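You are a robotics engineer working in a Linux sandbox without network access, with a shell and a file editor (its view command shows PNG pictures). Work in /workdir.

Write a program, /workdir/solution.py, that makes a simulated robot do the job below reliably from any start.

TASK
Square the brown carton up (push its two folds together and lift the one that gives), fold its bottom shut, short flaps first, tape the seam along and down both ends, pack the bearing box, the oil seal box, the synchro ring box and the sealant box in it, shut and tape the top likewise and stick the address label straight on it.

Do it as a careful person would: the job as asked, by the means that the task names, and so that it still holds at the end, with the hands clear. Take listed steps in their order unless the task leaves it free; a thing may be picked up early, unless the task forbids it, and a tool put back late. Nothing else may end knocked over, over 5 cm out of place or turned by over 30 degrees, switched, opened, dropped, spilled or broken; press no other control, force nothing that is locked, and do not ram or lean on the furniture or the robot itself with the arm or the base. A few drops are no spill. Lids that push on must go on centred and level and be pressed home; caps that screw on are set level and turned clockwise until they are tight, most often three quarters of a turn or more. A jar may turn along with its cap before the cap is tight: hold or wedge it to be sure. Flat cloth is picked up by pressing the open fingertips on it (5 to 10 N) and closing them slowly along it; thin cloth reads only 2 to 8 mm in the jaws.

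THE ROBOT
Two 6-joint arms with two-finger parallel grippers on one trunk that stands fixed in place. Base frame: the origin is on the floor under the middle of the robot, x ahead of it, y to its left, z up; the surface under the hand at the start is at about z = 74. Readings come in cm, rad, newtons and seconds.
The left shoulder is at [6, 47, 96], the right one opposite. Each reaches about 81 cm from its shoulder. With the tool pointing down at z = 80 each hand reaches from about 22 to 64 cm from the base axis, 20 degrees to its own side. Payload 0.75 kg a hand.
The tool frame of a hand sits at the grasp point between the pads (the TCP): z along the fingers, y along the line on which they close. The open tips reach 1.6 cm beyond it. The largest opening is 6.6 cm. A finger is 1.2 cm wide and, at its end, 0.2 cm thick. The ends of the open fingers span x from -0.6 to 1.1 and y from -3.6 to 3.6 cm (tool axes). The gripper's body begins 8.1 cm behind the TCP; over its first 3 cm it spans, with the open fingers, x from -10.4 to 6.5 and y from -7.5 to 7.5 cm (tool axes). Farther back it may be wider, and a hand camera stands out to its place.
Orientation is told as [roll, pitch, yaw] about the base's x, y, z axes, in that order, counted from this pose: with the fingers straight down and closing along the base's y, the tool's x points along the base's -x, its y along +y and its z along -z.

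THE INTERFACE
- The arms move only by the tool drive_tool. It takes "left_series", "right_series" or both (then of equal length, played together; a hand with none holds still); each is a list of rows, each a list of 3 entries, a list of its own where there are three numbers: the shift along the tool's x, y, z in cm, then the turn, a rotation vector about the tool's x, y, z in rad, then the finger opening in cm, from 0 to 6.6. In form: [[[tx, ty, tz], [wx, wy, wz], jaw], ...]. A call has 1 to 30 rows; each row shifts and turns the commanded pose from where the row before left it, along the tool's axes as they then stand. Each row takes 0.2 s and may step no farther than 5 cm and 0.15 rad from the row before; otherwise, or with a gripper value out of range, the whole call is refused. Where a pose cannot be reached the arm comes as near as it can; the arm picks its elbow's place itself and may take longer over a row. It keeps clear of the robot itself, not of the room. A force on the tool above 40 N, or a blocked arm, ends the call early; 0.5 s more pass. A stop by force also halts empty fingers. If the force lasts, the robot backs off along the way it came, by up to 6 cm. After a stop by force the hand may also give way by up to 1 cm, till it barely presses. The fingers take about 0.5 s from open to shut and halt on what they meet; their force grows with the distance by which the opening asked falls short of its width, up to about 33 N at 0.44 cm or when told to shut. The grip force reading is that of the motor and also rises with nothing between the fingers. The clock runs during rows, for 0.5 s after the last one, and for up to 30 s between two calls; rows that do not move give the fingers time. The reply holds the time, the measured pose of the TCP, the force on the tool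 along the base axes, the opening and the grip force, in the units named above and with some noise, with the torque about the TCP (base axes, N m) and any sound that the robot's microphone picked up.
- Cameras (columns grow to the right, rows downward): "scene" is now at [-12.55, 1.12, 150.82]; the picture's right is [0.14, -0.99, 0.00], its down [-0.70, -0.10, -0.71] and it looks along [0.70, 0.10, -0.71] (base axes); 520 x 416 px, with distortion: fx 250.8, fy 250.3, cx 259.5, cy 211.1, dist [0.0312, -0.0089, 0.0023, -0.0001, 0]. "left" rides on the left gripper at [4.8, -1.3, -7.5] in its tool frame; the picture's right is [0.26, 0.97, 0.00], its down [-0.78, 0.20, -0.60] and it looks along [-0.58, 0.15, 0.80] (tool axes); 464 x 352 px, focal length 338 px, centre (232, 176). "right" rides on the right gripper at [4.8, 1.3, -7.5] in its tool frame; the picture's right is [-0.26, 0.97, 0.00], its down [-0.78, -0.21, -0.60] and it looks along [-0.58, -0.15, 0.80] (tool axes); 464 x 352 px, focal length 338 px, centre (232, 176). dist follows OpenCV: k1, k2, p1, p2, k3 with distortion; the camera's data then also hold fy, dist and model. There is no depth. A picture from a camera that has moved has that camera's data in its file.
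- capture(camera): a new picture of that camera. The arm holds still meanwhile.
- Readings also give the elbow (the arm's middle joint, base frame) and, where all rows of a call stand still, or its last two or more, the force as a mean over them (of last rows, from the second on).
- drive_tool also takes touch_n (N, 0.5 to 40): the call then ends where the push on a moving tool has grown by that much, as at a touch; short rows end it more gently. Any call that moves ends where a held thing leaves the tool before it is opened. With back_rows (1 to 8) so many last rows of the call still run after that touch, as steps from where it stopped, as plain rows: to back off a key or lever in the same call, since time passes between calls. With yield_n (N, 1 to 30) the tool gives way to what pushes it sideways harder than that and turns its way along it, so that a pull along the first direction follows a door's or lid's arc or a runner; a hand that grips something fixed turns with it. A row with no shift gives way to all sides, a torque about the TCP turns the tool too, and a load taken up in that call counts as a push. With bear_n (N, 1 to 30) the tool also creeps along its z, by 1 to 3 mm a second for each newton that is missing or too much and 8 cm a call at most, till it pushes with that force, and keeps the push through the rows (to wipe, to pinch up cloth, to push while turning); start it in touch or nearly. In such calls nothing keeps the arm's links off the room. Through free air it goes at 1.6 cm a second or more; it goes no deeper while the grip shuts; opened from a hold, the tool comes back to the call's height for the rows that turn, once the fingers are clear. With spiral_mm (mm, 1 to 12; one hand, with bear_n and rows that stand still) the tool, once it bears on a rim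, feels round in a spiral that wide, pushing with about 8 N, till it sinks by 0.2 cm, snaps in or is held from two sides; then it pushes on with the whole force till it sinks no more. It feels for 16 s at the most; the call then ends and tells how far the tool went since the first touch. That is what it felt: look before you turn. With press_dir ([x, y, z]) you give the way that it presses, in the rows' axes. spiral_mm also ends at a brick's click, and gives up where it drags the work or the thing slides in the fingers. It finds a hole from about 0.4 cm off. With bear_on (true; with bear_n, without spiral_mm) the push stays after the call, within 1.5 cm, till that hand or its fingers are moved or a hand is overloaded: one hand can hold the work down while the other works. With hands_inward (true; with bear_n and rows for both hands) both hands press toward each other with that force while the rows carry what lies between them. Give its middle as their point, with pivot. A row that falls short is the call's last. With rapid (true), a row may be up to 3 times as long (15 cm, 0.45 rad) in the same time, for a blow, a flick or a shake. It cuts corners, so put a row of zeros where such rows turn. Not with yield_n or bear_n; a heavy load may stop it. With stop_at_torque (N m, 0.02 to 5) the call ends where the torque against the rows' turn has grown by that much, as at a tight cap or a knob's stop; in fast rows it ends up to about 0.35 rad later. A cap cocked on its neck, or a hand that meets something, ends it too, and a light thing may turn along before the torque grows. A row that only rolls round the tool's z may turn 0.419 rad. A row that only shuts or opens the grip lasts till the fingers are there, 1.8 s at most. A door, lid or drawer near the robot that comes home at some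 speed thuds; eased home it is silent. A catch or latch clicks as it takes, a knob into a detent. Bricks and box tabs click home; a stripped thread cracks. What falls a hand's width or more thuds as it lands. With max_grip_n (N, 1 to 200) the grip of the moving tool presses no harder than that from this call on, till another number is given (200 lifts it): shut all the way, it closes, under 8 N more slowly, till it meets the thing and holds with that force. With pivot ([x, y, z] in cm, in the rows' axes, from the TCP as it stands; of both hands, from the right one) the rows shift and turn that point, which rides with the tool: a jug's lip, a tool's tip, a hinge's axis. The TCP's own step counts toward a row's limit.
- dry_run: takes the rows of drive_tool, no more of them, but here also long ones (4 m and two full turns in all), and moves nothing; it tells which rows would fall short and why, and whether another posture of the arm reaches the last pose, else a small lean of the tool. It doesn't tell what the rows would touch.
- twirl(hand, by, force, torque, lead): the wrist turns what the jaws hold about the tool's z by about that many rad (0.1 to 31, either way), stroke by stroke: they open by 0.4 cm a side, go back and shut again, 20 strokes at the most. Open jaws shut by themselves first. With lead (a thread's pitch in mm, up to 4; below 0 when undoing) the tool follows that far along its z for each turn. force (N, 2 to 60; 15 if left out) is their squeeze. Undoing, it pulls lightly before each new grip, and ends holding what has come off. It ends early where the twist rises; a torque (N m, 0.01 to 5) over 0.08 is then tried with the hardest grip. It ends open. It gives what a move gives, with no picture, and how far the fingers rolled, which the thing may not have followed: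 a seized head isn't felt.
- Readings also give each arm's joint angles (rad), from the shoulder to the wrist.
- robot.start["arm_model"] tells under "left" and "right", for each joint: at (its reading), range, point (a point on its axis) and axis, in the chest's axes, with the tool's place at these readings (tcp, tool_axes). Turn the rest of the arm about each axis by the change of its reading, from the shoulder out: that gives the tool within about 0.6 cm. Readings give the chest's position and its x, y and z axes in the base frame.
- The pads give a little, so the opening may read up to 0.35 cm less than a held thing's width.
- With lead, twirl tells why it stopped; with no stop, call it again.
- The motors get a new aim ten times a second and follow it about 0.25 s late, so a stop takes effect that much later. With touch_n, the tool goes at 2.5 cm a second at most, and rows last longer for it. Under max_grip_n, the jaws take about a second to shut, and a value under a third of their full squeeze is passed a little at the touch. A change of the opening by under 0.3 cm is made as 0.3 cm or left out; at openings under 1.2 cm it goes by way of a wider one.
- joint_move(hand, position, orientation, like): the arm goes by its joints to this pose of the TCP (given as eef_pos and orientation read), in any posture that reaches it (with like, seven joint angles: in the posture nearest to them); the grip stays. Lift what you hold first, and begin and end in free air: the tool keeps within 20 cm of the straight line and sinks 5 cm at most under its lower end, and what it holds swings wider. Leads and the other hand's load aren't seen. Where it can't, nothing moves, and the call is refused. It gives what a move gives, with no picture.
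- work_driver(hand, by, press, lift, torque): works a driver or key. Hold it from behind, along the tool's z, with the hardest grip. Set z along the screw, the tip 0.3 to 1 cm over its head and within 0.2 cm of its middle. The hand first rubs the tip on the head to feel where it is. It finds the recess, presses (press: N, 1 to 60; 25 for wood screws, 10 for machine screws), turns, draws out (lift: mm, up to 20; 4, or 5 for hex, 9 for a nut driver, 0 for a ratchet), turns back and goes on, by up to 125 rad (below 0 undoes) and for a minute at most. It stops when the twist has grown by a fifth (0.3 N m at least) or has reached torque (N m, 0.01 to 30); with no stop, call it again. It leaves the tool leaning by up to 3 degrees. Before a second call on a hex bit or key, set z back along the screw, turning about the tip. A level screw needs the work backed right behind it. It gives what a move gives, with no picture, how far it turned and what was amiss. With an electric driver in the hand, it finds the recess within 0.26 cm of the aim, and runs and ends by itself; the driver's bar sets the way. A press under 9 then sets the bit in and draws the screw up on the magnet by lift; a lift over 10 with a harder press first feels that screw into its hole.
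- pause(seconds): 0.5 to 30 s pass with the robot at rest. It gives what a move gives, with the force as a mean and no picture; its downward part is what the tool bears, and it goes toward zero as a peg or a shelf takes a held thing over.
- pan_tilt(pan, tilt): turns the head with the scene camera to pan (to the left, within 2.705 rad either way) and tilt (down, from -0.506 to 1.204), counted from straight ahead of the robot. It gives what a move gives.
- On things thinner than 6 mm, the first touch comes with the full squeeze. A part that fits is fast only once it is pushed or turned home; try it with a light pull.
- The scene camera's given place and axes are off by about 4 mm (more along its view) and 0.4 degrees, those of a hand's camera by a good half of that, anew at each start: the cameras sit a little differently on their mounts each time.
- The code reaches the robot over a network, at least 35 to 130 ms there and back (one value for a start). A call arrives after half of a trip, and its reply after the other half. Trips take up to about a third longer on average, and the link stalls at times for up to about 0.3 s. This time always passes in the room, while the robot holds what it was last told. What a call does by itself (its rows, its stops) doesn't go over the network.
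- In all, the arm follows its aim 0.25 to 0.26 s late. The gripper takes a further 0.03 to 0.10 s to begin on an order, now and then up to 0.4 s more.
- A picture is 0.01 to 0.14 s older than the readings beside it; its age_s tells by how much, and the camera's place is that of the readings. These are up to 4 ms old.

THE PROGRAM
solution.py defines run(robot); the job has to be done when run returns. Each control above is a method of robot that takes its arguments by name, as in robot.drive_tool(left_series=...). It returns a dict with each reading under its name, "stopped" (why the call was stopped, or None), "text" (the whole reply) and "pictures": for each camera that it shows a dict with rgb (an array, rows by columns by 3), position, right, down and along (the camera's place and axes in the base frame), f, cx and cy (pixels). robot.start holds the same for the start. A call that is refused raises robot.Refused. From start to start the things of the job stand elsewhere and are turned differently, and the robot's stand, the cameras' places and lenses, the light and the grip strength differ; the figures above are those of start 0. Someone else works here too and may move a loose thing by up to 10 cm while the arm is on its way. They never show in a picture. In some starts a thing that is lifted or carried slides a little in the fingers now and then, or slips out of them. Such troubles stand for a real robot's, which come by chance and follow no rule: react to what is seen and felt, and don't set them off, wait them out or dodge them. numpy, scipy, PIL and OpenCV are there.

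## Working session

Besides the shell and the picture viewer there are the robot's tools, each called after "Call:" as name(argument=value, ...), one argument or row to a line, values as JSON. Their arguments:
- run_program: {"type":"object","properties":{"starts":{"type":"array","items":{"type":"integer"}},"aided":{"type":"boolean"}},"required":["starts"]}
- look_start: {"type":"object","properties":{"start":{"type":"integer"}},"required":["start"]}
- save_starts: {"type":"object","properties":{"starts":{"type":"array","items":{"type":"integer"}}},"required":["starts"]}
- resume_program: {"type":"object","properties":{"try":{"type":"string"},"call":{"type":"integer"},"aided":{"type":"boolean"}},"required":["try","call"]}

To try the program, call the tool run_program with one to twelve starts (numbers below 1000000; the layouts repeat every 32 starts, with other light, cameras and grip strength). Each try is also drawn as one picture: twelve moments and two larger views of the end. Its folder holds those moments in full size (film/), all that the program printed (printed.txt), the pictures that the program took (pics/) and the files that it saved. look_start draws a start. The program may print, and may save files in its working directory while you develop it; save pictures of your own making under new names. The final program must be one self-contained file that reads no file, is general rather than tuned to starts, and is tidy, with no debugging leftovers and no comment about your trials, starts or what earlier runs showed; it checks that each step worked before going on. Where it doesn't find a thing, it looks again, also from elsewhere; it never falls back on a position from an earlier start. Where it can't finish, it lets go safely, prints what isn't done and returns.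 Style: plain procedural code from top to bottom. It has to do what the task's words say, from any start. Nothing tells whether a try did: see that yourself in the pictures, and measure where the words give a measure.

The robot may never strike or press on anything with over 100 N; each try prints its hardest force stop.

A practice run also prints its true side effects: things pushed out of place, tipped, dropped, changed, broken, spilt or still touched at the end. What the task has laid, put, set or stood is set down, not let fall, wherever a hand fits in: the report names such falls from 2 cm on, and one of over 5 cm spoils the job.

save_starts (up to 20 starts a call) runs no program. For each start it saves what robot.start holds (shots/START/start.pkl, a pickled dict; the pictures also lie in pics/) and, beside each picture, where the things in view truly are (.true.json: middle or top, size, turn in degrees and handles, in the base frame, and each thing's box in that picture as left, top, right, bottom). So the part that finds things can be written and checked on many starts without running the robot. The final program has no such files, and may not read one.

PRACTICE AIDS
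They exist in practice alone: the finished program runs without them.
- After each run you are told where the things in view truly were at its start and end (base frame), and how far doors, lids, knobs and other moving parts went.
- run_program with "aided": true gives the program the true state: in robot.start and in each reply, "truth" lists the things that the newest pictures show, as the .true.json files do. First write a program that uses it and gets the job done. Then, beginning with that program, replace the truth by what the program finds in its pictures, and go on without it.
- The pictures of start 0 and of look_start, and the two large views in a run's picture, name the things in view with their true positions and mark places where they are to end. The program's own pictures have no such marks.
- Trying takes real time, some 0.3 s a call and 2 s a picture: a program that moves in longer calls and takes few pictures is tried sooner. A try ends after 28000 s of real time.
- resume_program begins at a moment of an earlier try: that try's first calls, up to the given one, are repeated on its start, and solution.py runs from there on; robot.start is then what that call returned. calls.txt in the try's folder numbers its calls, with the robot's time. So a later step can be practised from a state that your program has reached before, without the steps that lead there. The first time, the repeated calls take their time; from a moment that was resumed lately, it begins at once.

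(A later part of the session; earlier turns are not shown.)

```bash
cd /workdir; cat src/b_see.py src/b_things.py
```

```text
# ---------------------------------------------------------------- pictures
# Things are found by fitting models of them, made of flat four-cornered faces, to the edges in a picture.

HEAD_PAN, HEAD_TILT = -0.1, 0.85
# A colour's bounds: weights for log(red / green) and log(green / blue), and the least weighted sum
COLOURS = {'red': ((1, -0.55, 0.25), (1, 0, 0.3)),
           'orange': ((0, 1, 0.6), (1, 0, 0.33)),
           'yellow': ((-1.8, 1, 0.2), (1, 0.1, 0.0)),
           'green': ((-1, 0, 0.12), (0, 1, -0.03)),
           'blue': ((0, -1, 0.16), (-1, 0, 0.05))}


def project(picture, points):
    d = (np.asarray(points) - picture['position']) @ np.array([picture[k] for k in ('right', 'down', 'along')]).T
    x, y = d[..., 0] / np.maximum(d[..., 2], 0.1), d[..., 1] / np.maximum(d[..., 2], 0.1)
    if 'dist' in picture:
        k1, k2, p1, p2, k3 = picture['dist']
        r2 = np.minimum(x * x + y * y, 3.0)
        s = 1 + r2 * (k1 + r2 * (k2 + r2 * k3))
        x, y = x * s + 2 * p1 * x * y + p2 * (r2 + 2 * x * x), y * s + p1 * (r2 + 2 * y * y) + 2 * p2 * x * y
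    return np.stack([picture['cx'] + picture['f'] * x, picture['cy'] + picture.get('fy', picture['f']) * y], -1)


def pixels_per_cm(picture, point):
    return picture['f'] / max(1.0, (point - picture['position']) @ picture['along'])


def sample(image, pixels):
    rows = pixels.astype(np.float32).reshape(-1, pixels.shape[-2], 2)
    return cv2.remap(image, rows, None, cv2.INTER_LINEAR).reshape(pixels.shape[:-1] + image.shape[2:])


def turn_head(pan):
    state['reply'] = state['robot'].pan_tilt(pan=pan, tilt=HEAD_TILT)


def remounted(picture, error):
    """The picture's data with its camera shifted and turned by a small error, given in the camera's axes."""
    axes = np.array([picture[k] for k in ('right', 'down', 'along')])
    right, down, along = Rotation.from_rotvec(error[3:]).as_matrix().T @ axes
    return dict(picture, position=picture['position'] + error[:3] @ axes, right=right, down=down, along=along)


def look(camera='scene'):
    """A new picture, with its colours and its edges. An edge is a vector at twice the angle of its normal."""
    picture = state['robot'].capture(camera=camera)['pictures'][camera]
    picture = remounted(picture, state['camera error'] * (camera == 'scene'))
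    rgb = picture['rgb'] * np.float32(state['white balance'][camera])
    smooth = cv2.GaussianBlur(rgb, (0, 0), 0.7)
    picture['hsv'] = cv2.cvtColor(smooth / 255, cv2.COLOR_RGB2HSV)
    picture['chroma'] = -np.diff(np.log(smooth + 6), axis=2)
    shades = cv2.transform(np.log(rgb + 12), np.float32([[0.33, 0.33, 0.33], [2, -2, 0], [1, 0.5, -1.5]]))
    shades = cv2.GaussianBlur(shades, (0, 0), 0.8)
    gx, gy = (cv2.Sobel(shades, -1, a, 1 - a, scale=1 / 8) for a in (1, 0))
    edges = np.dstack([(gx * gx - gy * gy).sum(2), 2 * (gx * gy).sum(2)])
    strength = np.hypot(edges[..., 0], edges[..., 1])
    edges /= (cv2.dilate(strength, np.ones((3, 3))) + 3 * np.median(strength[::3, ::3]))[..., None]
    picture['clear'] = np.ones(rgb.shape[:2], np.float32)
    if camera == 'scene':
        for hand in HANDS:
            centres, radii = arm_balls(hand, joints(hand))
            for centre, radius in zip(centres[0], radii):
                pixel = tuple(int(a) for a in np.clip(project(picture, centre), -999, 999))
                cv2.circle(picture['clear'], pixel, int(radius * pixels_per_cm(picture, centre) + 0.5), 0, -1)
        dark = (picture['hsv'][..., 1] < 0.2) & (picture['hsv'][..., 2] < 0.6)
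        picture['clear'][cv2.dilate(dark.astype(np.uint8), np.ones((5, 5))) == 0] = 1
    picture['edges'] = {0: edges * picture['clear'][..., None]}
    return picture


def coloured(picture, colour):
    first, second = (picture['chroma'] @ np.float32(bound[:2]) > bound[2] for bound in COLOURS[colour])
    return (first & second).astype(np.uint8)


def whitish(picture):
    hsv = picture['hsv']
    return ((hsv[..., 1] < 0.25) & (hsv[..., 2] > 0.85 * np.percentile(hsv[::2, ::2, 2], 99))).astype(np.uint8)


def cuboid(middle, size):
    """The six faces of an upright box, its top last."""
    square = vec((-1, -1), (1, -1), (1, 1), (-1, 1))
    faces = [np.roll(np.c_[square, [side] * 4], axis, 1) for axis in (1, 2, 0) for side in (-1, 1)]
    return np.asarray(middle) + np.array(faces) * np.asarray(size) / 2


def line(p, q, count):
    """The outline of a straight edge."""
    return np.linspace(p, q, 2 * count + 1)[1::2], np.tile(np.subtract(q, p) / count, (count, 1))


def circle(middle, radius, count=24):
    """The outline of a level circle."""
    angles = np.linspace(0, 2 * np.pi, count, endpoint=False)
    ring = np.stack([np.cos(angles), np.sin(angles), 0 * angles], 1) * radius
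    return middle + ring, np.cross(UP, ring) * 2 * np.pi / count


def joined(outlines):
    return [np.concatenate(part) for part in zip(*outlines)]


def outline(faces, eye, step=1.0):
    """Points along the edges of faces that an eye sees, each with the piece of edge that it stands for."""
    starts, sides = faces.reshape(-1, 3), (np.roll(faces, -1, 1) - faces).reshape(-1, 3)
    _, once = np.unique(np.round(2 * starts + sides, 1) + 0.0, axis=0, return_index=True)
    starts, sides = starts[once], sides[once]
    counts = np.ceil(np.linalg.norm(sides, axis=1) / step).astype(int)
    index = np.repeat(np.arange(len(sides)), counts)
    pieces = sides[index] / counts[index, None]
    points = starts[index] + pieces * (np.arange(len(index)) - (np.cumsum(counts) - counts)[index] + 0.5)[:, None]
    rays = (eye - points) / np.linalg.norm(eye - points, axis=1, keepdims=True)
    a, b = faces[:, 1] - faces[:, 0], faces[:, 3] - faces[:, 0]
    into_face = np.linalg.inv(np.stack([a, b, np.cross(a, b)], 2))
    origin = (points - faces[:, :1]) @ into_face.transpose(0, 2, 1)
    way = rays @ into_face.transpose(0, 2, 1)
    distance = -origin[..., 2] / np.where(np.abs(way[..., 2]) < 1e-9, 1e-9, way[..., 2])
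    hit = origin[..., :2] + distance[..., None] * way[..., :2]
    seen = ~((distance > 0.2) & (np.abs(hit - 0.5).max(2) < 0.5)).any(0)
    return points[seen], pieces[seen]


def rigid(faces, step=1.0):
    return lambda eye: outline(faces, eye, step)


def agreement(picture, points, pieces, blur=0, shifts=np.zeros((1, 3))):
    """For each shift of an outline, how many pixels of it lie on edges; also how many pixels of it are in view."""
    blur = round(2 * blur) / 2 if blur > 0.6 else 0
    if blur not in picture['edges']:
        picture['edges'][blur] = cv2.GaussianBlur(picture['edges'][0], (0, 0), blur)
    pixels = project(picture, points)
    dx, dy = (project(picture, points + pieces) - pixels).T
    length = np.hypot(dx, dy) + 1e-6
    wanted = np.stack([dy * dy - dx * dx, -2 * dx * dy], 1) / length[:, None]
    found = sample(picture['edges'][blur], project(picture, points + shifts[:, None]))
    return found.reshape(len(shifts), -1) @ wanted.ravel(), length @ sample(picture['clear'], pixels) + 1e-6


def fit_place(picture, model, middle, yaw, reach, swing, step=1.0):
    """Slide and turn a model, up to reach and swing from a guess, to where it fits the edges best.
    model(eye) gives its outline in its own axes. Returns the middle, the yaw and the share of outline found."""
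    def search(middle, yaws, reach, step):
        steps = np.arange(-round(reach / step), round(reach / step) + 1) * step
        shifts = np.stack(np.meshgrid(steps, steps, [0.0]), -1).reshape(-1, 3)
        found = []
        for i, angle in enumerate(yaws):
            Q = turn(UP, angle)
            if i == 0 or step == first_step:
                points, pieces = model((picture['position'] - middle) @ Q)
            every = 2 if len(shifts) > 100 else 1
            on_edges, in_view = agreement(picture, middle + points[::every] @ Q.T, pieces[::every] @ Q.T,
                                          0.6 * step * pixels_per_cm(picture, middle), shifts)
            found.append((on_edges.max() / in_view, middle + shifts[on_edges.argmax()], angle))
        return sorted(found, key=lambda entry: -entry[0])

    first_step = step
    radius = np.linalg.norm(level(model(picture['position'] - middle)[0]), axis=1).max()
    count = np.ceil(swing * radius / (1.5 * step))
    results = []
    for share, middle, yaw in search(middle, yaw + np.linspace(-swing, swing, int(2 * count + 1)), reach, step)[:3]:
        for step in first_step * vec(0.45, 0.25, 0.1):
            share, middle, yaw = search(middle, yaw + vec(0, -1.6, 1.6) * step / radius, 2 * step, step)[0]
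        results.append((middle, yaw, share))
    return max(results, key=lambda result: result[2])


def fit_edges(picture, model, guess, spread, blurs):
    """The parameters, within about their spread of a guess, for which the outline model(parameters) lies best on
    the edges; also the share of it that is found."""
    def cost(x, blur):
        on_edges, in_view = agreement(picture, *model(guess + x * spread), blur)
        return 0.003 * x @ x - on_edges[0] / in_view

    x = np.zeros(len(guess))
    for blur in blurs:
        simplex = x + 0.7 * blur / blurs[0] * (np.eye(len(x) + 1)[:, 1:] - 0.3)
        fit = optimize.minimize(cost, x, (blur,), 'Nelder-Mead', options=dict(initial_simplex=simplex, maxfev=60, xatol=0.02))
        x = fit.x
    return guess + x * spread, -fit.fun


def fit_silhouette(picture, rim, corners, guess, spread):
    """The parameters for which the hull of corners(parameters) passes through the rim pixels, and by how many
    pixels it misses them. Spread tells how far each parameter is likely to be from the guess."""
    def misses(parameters):
        pixels = project(picture, corners(parameters))
        hull = pixels[cv2.convexHull(pixels.astype(np.float32), returnPoints=False)[:, 0]]
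        sides = np.roll(hull, -1, 0) - hull
        normals = sides[:, ::-1] * (1, -1) / (np.linalg.norm(sides, axis=1, keepdims=True) + 1e-9)
        return np.r_[(rim @ normals.T - (hull * normals).sum(1)).max(1), 3 * (parameters - guess) / spread]

    parameters = guess
    for loss, scale in (('soft_l1', 5.0), ('cauchy', 1.5)):
        fit = optimize.least_squares(misses, parameters, loss=loss, f_scale=scale, x_scale=spread, max_nfev=15, ftol=1e-3)
        parameters = fit.x
    return parameters, np.median(np.abs(fit.fun))


def patches(picture, mask, z, region, bridge, area):
    """The middles of a mask's patches of about an area, seen on a level plane within a region (x, y, reach).
    Gaps narrower than the bridge don't part a patch."""
    step = 0.3
    steps = np.arange(-region[2], region[2], step)
    grid = np.stack(np.broadcast_arrays(region[0] + steps[:, None], region[1] + steps, z), -1)
    plan = (sample(mask.astype(np.float32), project(picture, grid)) > 0.5).astype(np.uint8)
    count, labels = cv2.connectedComponents(cv2.dilate(plan, np.ones((int(bridge / step) | 1,) * 2)))
    found = []
    for label in np.flatnonzero(np.bincount(labels[plan > 0], minlength=count) > 12):
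        hull = cv2.moments(cv2.convexHull(np.argwhere((labels == label) & (plan > 0)).astype(np.float32)))
        if 0.25 * area < hull['m00'] * step ** 2 < 2.5 * area:
            found.append(grid[0, 0] + step * vec(hull['m10'], hull['m01'], 0) / hull['m00'])
    return found


def share_in(picture, mask, points):
    """The share of points, of those in view, that fall in a mask."""
    pixels = project(picture, points).reshape(-1, 2)
    clear = sample(picture['clear'], pixels)
    return sample(mask.astype(np.float32), pixels) @ clear / (clear.sum() + 1e-6)


def calibrate():
    """Find how the scene camera sits on its mount from where it sees the feet of the robot's own arms."""
    state['camera error'] = np.zeros(6)
    picture = look()
    base = np.array([(x, y, BASE_TOP) for x in range(2, 16) for y in range(-30, 30)])
    grey = np.median(sample(picture['rgb'], project(picture, base)), 0) / BASE_COLOUR
    state['white balance']['scene'] = grey.mean() / grey
    steps = np.arange(-1.8, 1.8, 0.07)
    shifts = np.stack(np.meshgrid(steps, steps, [0.0]), -1).reshape(-1, 3)
    feet, seen = [], []
    for side in (1, -1):
        ends = np.insert(ARM_FOOT.reshape(-1, 2, 2) * (1, side), 2, BASE_TOP, axis=2)
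        points, pieces = joined(line(p, q, 10) for p, q in ends)
        on_edges, in_view = agreement(picture, points, pieces, 1.0, shifts)
        if in_view > 40 and on_edges.max() > 0.25 * in_view:
            feet.append(points.mean(0))
            seen.append(project(picture, feet[-1] + shifts[on_edges.argmax()]))
    if feet:
        spread = vec(0.2, 0.2, 0.3, 0.004, 0.004, 0.004)
        state['camera error'] = optimize.least_squares(
            lambda error: np.r_[(project(remounted(picture, error), feet) - seen).ravel() / 0.35, error / spread],
            np.zeros(6), x_scale=spread).x


def seek(what, finder, free_hands=HANDS):
    """Look for a thing with the scene camera; failing that, take the free hands away and look from other sides."""
    for pan in (None, HEAD_PAN + 0.35, HEAD_PAN - 0.35, HEAD_PAN):
        if pan is not None:
            for hand in free_hands:
                park(hand)
            turn_head(pan)
        found = finder(look())
        if found is not None:
            if pan not in (None, HEAD_PAN):
                turn_head(HEAD_PAN)
            return found
    raise Failed('%s is nowhere to be seen' % what)


# ---------------------------------------------------------------- seeing the carton
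# state['carton'] tells where and how the carton is expected: the place on the table under its middle, its yaw, its
# attitude and its shape. The shape, in degrees, is the angle between the walls, the fold of each of the four upper
# flaps, and the fold of the lower ones.

FLAP_NAMES = ('right', 'far', 'left', 'near')
STANDING = np.eye(3)
LYING = np.array([[1.0, 0, 0], [0, 0, -1], [0, 1, 0]])
ON_END = np.array([[0.0, 0, -1], [0, 1, 0], [1, 0, 0]])


def carton_faces(carton):
    """The walls and flaps, each wall followed by its two flaps, around the carton's place and along its yaw."""
    a, b = (LENGTH + CARD) * heading(0), WIDTH * heading(np.radians(carton['walls'])) + vec(0, CARD, 0)
    corners = np.array([-a - b, a - b, a + b, b - a]) / 2
    faces = []
    for i, name in enumerate(FLAP_NAMES):
        p, q = corners[i], corners[(i + 1) % 4]
        along, height = unit(q - p), HEIGHT / 2 - CARD * (i % 2)
        faces.append([p - height * UP, q - height * UP, q + height * UP, p + height * UP])
        for end, angle in ((1, np.radians(carton[name])), (-1, np.radians(carton['lower']))):
            hinge = np.array([p + 0.3 * along, q - 0.3 * along]) + end * (height + CARD / 2 * np.sin(angle)) * UP
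            width = FLAP * (end * np.cos(angle) * UP + np.sin(angle) * vec(-along[1], along[0], 0))
            faces.append([hinge[0], hinge[1], hinge[1] + width, hinge[0] + width])
    faces = np.array(faces) @ carton['attitude'].T
    return faces + (0.1 - faces[..., 2].min()) * UP


def fit_carton(picture, carton, ranges, reach, swing):
    """Fit the carton's place and yaw, and those angles of its shape that have ranges to be sought in."""
    def merit(trial):
        faces = trial['place'] + carton_faces(trial) @ turn(UP, trial['yaw']).T
        on_edges, in_view = agreement(picture, *outline(faces, picture['position'], 1.5))
        return on_edges[0] - 0.2 * in_view

    for step in (1.0, 0.5):
        place, yaw, share = fit_place(picture, rigid(carton_faces(carton), 1.5), carton['place'], carton['yaw'],
                                      reach, swing, step)
        carton = dict(carton, place=place, yaw=yaw, share=share)
        for name, (low, high) in ranges.items():
            angles = np.arange(low, high + 1, 3.0) if step == 1 else np.clip(carton[name] + vec(-3, -1.5, 0, 1.5, 3), low, high)
            carton = max((dict(carton, **{name: angle}) for angle in angles), key=merit)
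        reach, swing = 1.0, 0.04
    return carton


def find_carton(picture, ranges, reach=11.0, swing=0.45):
    """The carton as expected, or moved by up to reach and swing; or None."""
    expected = state['carton']
    guesses = [expected]
    if 'walls' in ranges and expected['attitude'][2, 2] == 0:
        guesses += [dict(expected, walls=angle) for angle in np.arange(ranges['walls'][0] + 2, ranges['walls'][1], 16)
                    if abs(angle - expected['walls']) > 10]
    best = fit_carton(picture, expected, ranges, 2.0, 0.08)
    for guess in guesses:
        if best['share'] > 0.38 and guess is not expected:
            break
        best = max(best, fit_carton(picture, guess, ranges, reach, swing), key=lambda fit: fit['share'] + 0.02 * (fit is best))
    #D saw(best, ranges)
    return best if best['share'] > 0.27 else None


def note_carton(carton):
    state['carton'] = carton
    corners, Q = carton_faces(carton).reshape(-1, 3), turn(UP, carton['yaw'])
    state['obstacles']['carton'] = (carton['place'] + Q @ (corners.max(0) + corners.min(0)) / 2, Q, np.ptp(corners, axis=0) + 1)


def expect_carton(**changes):
    note_carton(dict(state['carton'], **changes))


def see_carton(free_hands=(), **ranges):
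    note_carton(seek('the carton', lambda picture: find_carton(picture, ranges), free_hands))


def confirm_carton():
    """Look once more before touching the carton, as someone may have moved it meanwhile."""
    before = state['carton']
    see_carton()
    if np.linalg.norm(state['carton']['place'] - before['place']) + 10 * abs(state['carton']['yaw'] - before['yaw']) > 1.5:
        raise Again('the carton has been moved')
    note_carton(before)


def carton_pose():
    """The middle of the carton's walls, and the level direction of its yaw."""
    carton = state['carton']
    return carton['place'] + carton_faces(carton)[::3, :, 2].mean() * UP, heading(carton['yaw'])


# ---------------------------------------------------------------- seeing the other things

# For each box: its colour and size, where it goes along the carton, and how high what it lies on there is
BOXES = {'bearing box': ('blue', (5.2, 5.2, 2.2), -6.3, 0.0),
         'oil seal box': ('yellow', (5.5, 5.5, 2.0), 0.0, 0.0),
         'synchro ring box': ('green', (5.6, 5.6, 3.0), 6.5, 0.0),
         'sealant box': ('red', (11.5, 3.4, 2.8), -3.0, 2.2)}
BOARD = (20.0, 26.0, 0.9)
LABEL_LENGTH, LABEL_WIDTH, FEEDER = 11.4, 7.6, (11.8, 12.0, 7.5)
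# The tape gun's frame has its origin in the roller, x from the handle toward the roller and z along the roller.
ROLLER_RADIUS, GUN_HALF_WIDTH = 1.2, 2.9
HANDLE = cuboid((-22.8, 3.3, 0), (13.4, 2.2, 3.1))
ROLL = vec(-10.7, 6.05, 0)


def find_box(picture, name, region, floor=TABLE + BOARD[2]):
    """The middle of a box's top and its yaw, or None."""
    colour, size = BOXES[name][:2]
    mask = coloured(picture, colour)
    with_print = mask | cv2.dilate(mask, np.ones((9, 9))) & (picture['hsv'][..., 1] < 0.18)
    found = []
    for spot in patches(picture, mask, floor + size[2] / 2, region, 3.6, 45):
        spot = (patches(picture, with_print, spot[2], (*spot[:2], size[0] / 2 + 3), 3.6, 45) + [spot])[0]
        middle, yaw, share = fit_place(picture, rigid(cuboid(size[2] / 2 * UP, size)), level(spot) + floor * UP, 0.0, 0.3,
                                       np.pi / (4 if size[0] == size[1] else 2), 0.3)
        inside, around = (middle + outline(cuboid(size[2] / 2 * UP, np.add(size, margin)), picture['position'] - middle)[0]
                          @ turn(UP, yaw).T for margin in (-0.8, 4.0))
        found.append((share + share_in(picture, with_print, inside) - 2 * share_in(picture, mask, around),
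                      middle + size[2] * UP, yaw))
    best = max(found, key=lambda entry: entry[0], default=(0,))
    #D if DBGV: print(name, [(round(f[0],2), f[1][:2].round()) for f in found])
    return best[1:] if best[0] > 0.35 else None


def find_board(picture, tops):
    """The board that the boxes lie on."""
    middle = level(np.mean(tops, 0)) + TABLE * UP
    return fit_place(picture, rigid(cuboid(BOARD[2] / 2 * UP, BOARD)[-1:]), middle, 0.0, 3.0, np.pi / 2)[:2]


def find_gun(picture, region):
    """The roller's middle and the axes of the gun as it lies on the table, or None."""
    def model(eye):
        return joined((outline(HANDLE - ROLL, eye), circle(2.65 * UP, 5.35), circle(2.65 * UP, 3.6),
                       circle(2.65 * UP - ROLL, ROLLER_RADIUS, 8)))

    red, orange = coloured(picture, 'red'), coloured(picture, 'orange')
    for hub in patches(picture, red, TABLE + 5.5, region, 0, 40):
        if share_in(picture, orange, circle(hub, 4.5)[0]) > 0.5:
            middle, yaw, share = fit_place(picture, model, level(hub) + (TABLE + GUN_HALF_WIDTH) * UP, 0.0, 2.0, 0.9, 0.7)
            G = turn(UP, yaw)
            #D if DBGV: print('gun', share, share_in(picture, red, middle + (0.8 * HANDLE[-1] + 0.2 * HANDLE[-1].mean(0) - ROLL) @ G.T))
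            if share > 0.25:
                return middle - G @ ROLL, G
    return None


def grip_on_gun(hold):
    """The hand's pose in the gun's frame. A hold is the TCP's distance from the roller, and how far the handle at
    the TCP and the roller lie beyond the TCP along the fingers."""
    swing = np.arcsin(np.clip((hold[2] - hold[1]) / hold[0], -0.9, 0.9))
    return vec(-hold[0], 3.3, hold[1]), (turn((0, 1, 0), swing) @ POINTING_DOWN).T


def held_gun(hold):
    """The roller's middle and the gun's axes for a hold, as the right hand stands."""
    (p, R), (grip, axes) = measured('right'), grip_on_gun(hold)
    G = R @ axes.T
    return p - G @ grip, G


def see_handle(hold):
    """The hold on the gun as the hand's camera sees it, or None."""
    picture = look('right')
    p, R = measured('right')
    front = np.array([(x, 3.3 + y * side, z) for x in (-24.5, -16.1) for side in (-1, 1) for y, z in ((0.8, 1.55), (1.1, 1.2), (1.1, -1.2))])

    def corners(trial):
        grip, axes = grip_on_gun(trial)
        return p + trial[4] * R[:, 1] + (front - grip) @ (R @ turn(UP, trial[3]) @ axes.T).T

    red = cv2.morphologyEx(coloured(picture, 'red') & (picture['hsv'][..., 1] > 0.55), cv2.MORPH_OPEN, np.ones((9, 9)))
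    rims = [rim[:, 0] for rim in cv2.findContours(red, cv2.RETR_EXTERNAL, cv2.CHAIN_APPROX_NONE)[0] if rim[..., 1].min() < 3]
    rim = max(rims, key=len, default=[])
    if len(rim) < 300:
        return None
    found, miss = fit_silhouette(picture, rim[rim.min(1) > 3][::4], corners, np.r_[hold, 0, 0], vec(1, 1, 3, 0.1, 0.2))
    #D print('   handle', found.round(2), 'miss %.1f' % miss)
    return found[:3] if miss < 3 else None


def see_held_gun(hold):
    """The hold on the gun as the scene camera sees it, edge on, and the share of its outline that is found."""
    picture = look()
    roller, G = held_gun(hold)
    edges = [outline(HANDLE, (picture['position'] - roller) @ G), line((0.8, -0.9, -2.4), (0.8, -0.9, 2.4), 8)]
    for side in (-2.4, 2.4):
        edges += [line((0, -1.2, side), (-6, 1, side), 8), line((-7, 2, side), (-13, 1, side), 8)]
    points, pieces = joined(edges)

    def model(trial):
        roller, G = held_gun(trial)
        return roller + points @ G.T, pieces @ G.T

    return max((fit_edges(picture, model, hold + vec(0, 0, aside), vec(0.8, 0.8, 1.5), (2.5, 1.0)) for aside in (-2.5, 0, 2.5)),
               key=lambda fit: fit[1])


def see_box_closely(hand, name, top, yaw):
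    """The middle of a box's top and its yaw as a hand's camera sees it from close by, or None."""
    picture = look(hand)
    colour, size = BOXES[name][:2]
    body = cuboid(-size[2] / 2 * UP, size)[-2:].reshape(-1, 3)
    corners = lambda place, margin=0.0: place[:3] + (body + margin * level(np.sign(body))) @ turn(UP, place[3]).T
    near = np.zeros(picture['rgb'].shape[:2], np.uint8)
    cv2.fillConvexPoly(near, cv2.convexHull(project(picture, corners(np.r_[top, yaw], 2.5)).astype(np.int32)), 1)
    mask = cv2.morphologyEx(coloured(picture, colour) & near, cv2.MORPH_OPEN, np.ones((5, 5)))
    if mask.sum() < 3 * pixels_per_cm(picture, top) ** 2:
        return None
    cv2.fillConvexPoly(near, cv2.convexHull(cv2.findNonZero(mask)), 2)
    rim = np.argwhere((near == 2) & ndimage.binary_dilation(near < 2) & (cv2.dilate(mask, np.ones((5, 5))) > 0))[::4, ::-1]
    place, miss = fit_silhouette(picture, rim, corners, np.r_[top, yaw], vec(2, 2, 0.5, 0.3))
    #D if DBGV: print('close', name, place - np.r_[top, yaw], 'miss %.1f' % miss, len(rim))
    return (place[:3], place[3]) if miss < 4 else None


def find_label(picture, z, region, yaw=0.0):
    """The middle of the label, lying level at a height, and the direction of its length; or None."""
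    white, face = whitish(picture), cuboid((0, 0, 0), (LABEL_LENGTH, LABEL_WIDTH, 0))[-1:]
    found = []
    for spot in patches(picture, white, z, region, 1.2, 86):
        middle, angle, share = fit_place(picture, rigid(face, 0.7), spot, yaw, 2.0, 0.7, 0.5)
        inside, around = (middle + outline(face * scale, picture['position'])[0] @ turn(UP, angle).T for scale in (0.85, 1.3))
        found.append((share + share_in(picture, white, inside) - 2 * share_in(picture, white, around), middle, heading(angle)))
    best = max(found, key=lambda entry: entry[0], default=(0,))
    #D if DBGV: print('label', [(round(f[0],2), f[1][:2].round()) for f in found])
    return best[1:] if best[0] > 0.7 else None


def see_gun(free_hands=HANDS):
    roller, G = state['gun'] = seek('the tape gun', lambda picture: find_gun(picture, (50, -48, 30)), free_hands)
    state['obstacles']['gun'] = (roller + G @ vec(-7.4, 5.1, 0), G, (17.2, 12.6, 2 * GUN_HALF_WIDTH))
    state['obstacles']['handle'] = (roller + G @ HANDLE.mean((0, 1)), G, np.ptp(HANDLE, axis=(0, 1)))


def see_label():
    middle, along = state['label'] = seek('the label', lambda picture: find_label(picture, TABLE + FEEDER[2], (63, 6, 28)))
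    state['obstacles']['feeder'] = (middle + 2.6 * along - FEEDER[2] / 2 * UP, turn(UP, bearing(along)), FEEDER)


def loose_box(picture, name):
    """The middle of a box's top and its yaw, on the board or on the table; or None."""
    found = find_box(picture, name, (44, 6, 38))
    if found and 'board' in state['obstacles'] and plan_distance(found[0], 'board') > 1:
        found = find_box(picture, name, (*found[0][:2], 10), TABLE)
    inside = found and np.abs((found[0] - state['carton']['place']) @ turn(UP, state['carton']['yaw']))[:2] < (12, 8.5)
    return None if found is None or inside.all() else found


def see_box(name):
    return seek('the ' + name, lambda picture: loose_box(picture, name))


def survey():
    """Take the arms out of view and find everything."""
    for hand in HANDS:
        park(hand)
    turn_head(HEAD_PAN)
    calibrate()
    state['carton'] = dict.fromkeys(FLAP_NAMES + ('lower',), 0.0)
    state['carton'].update(walls=2.0, attitude=LYING, place=vec(43, -22, TABLE), yaw=-1.5)
    note_carton(seek('the carton', lambda picture: find_carton(picture, {}, 20.0, 0.75)))
    see_gun()
    see_label()
    picture = look()
    tops = [(loose_box(picture, name) or see_box(name))[0] for name in BOXES]
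    middle, yaw = find_board(picture, tops)
    state['obstacles']['board'] = (middle + 2 * UP, turn(UP, yaw), BOARD[:2] + (4.0,))
    #D print('gun', state['obstacles']['gun'][0], 'label', state['label'][0], 'board', middle, np.degrees(yaw).round())
```

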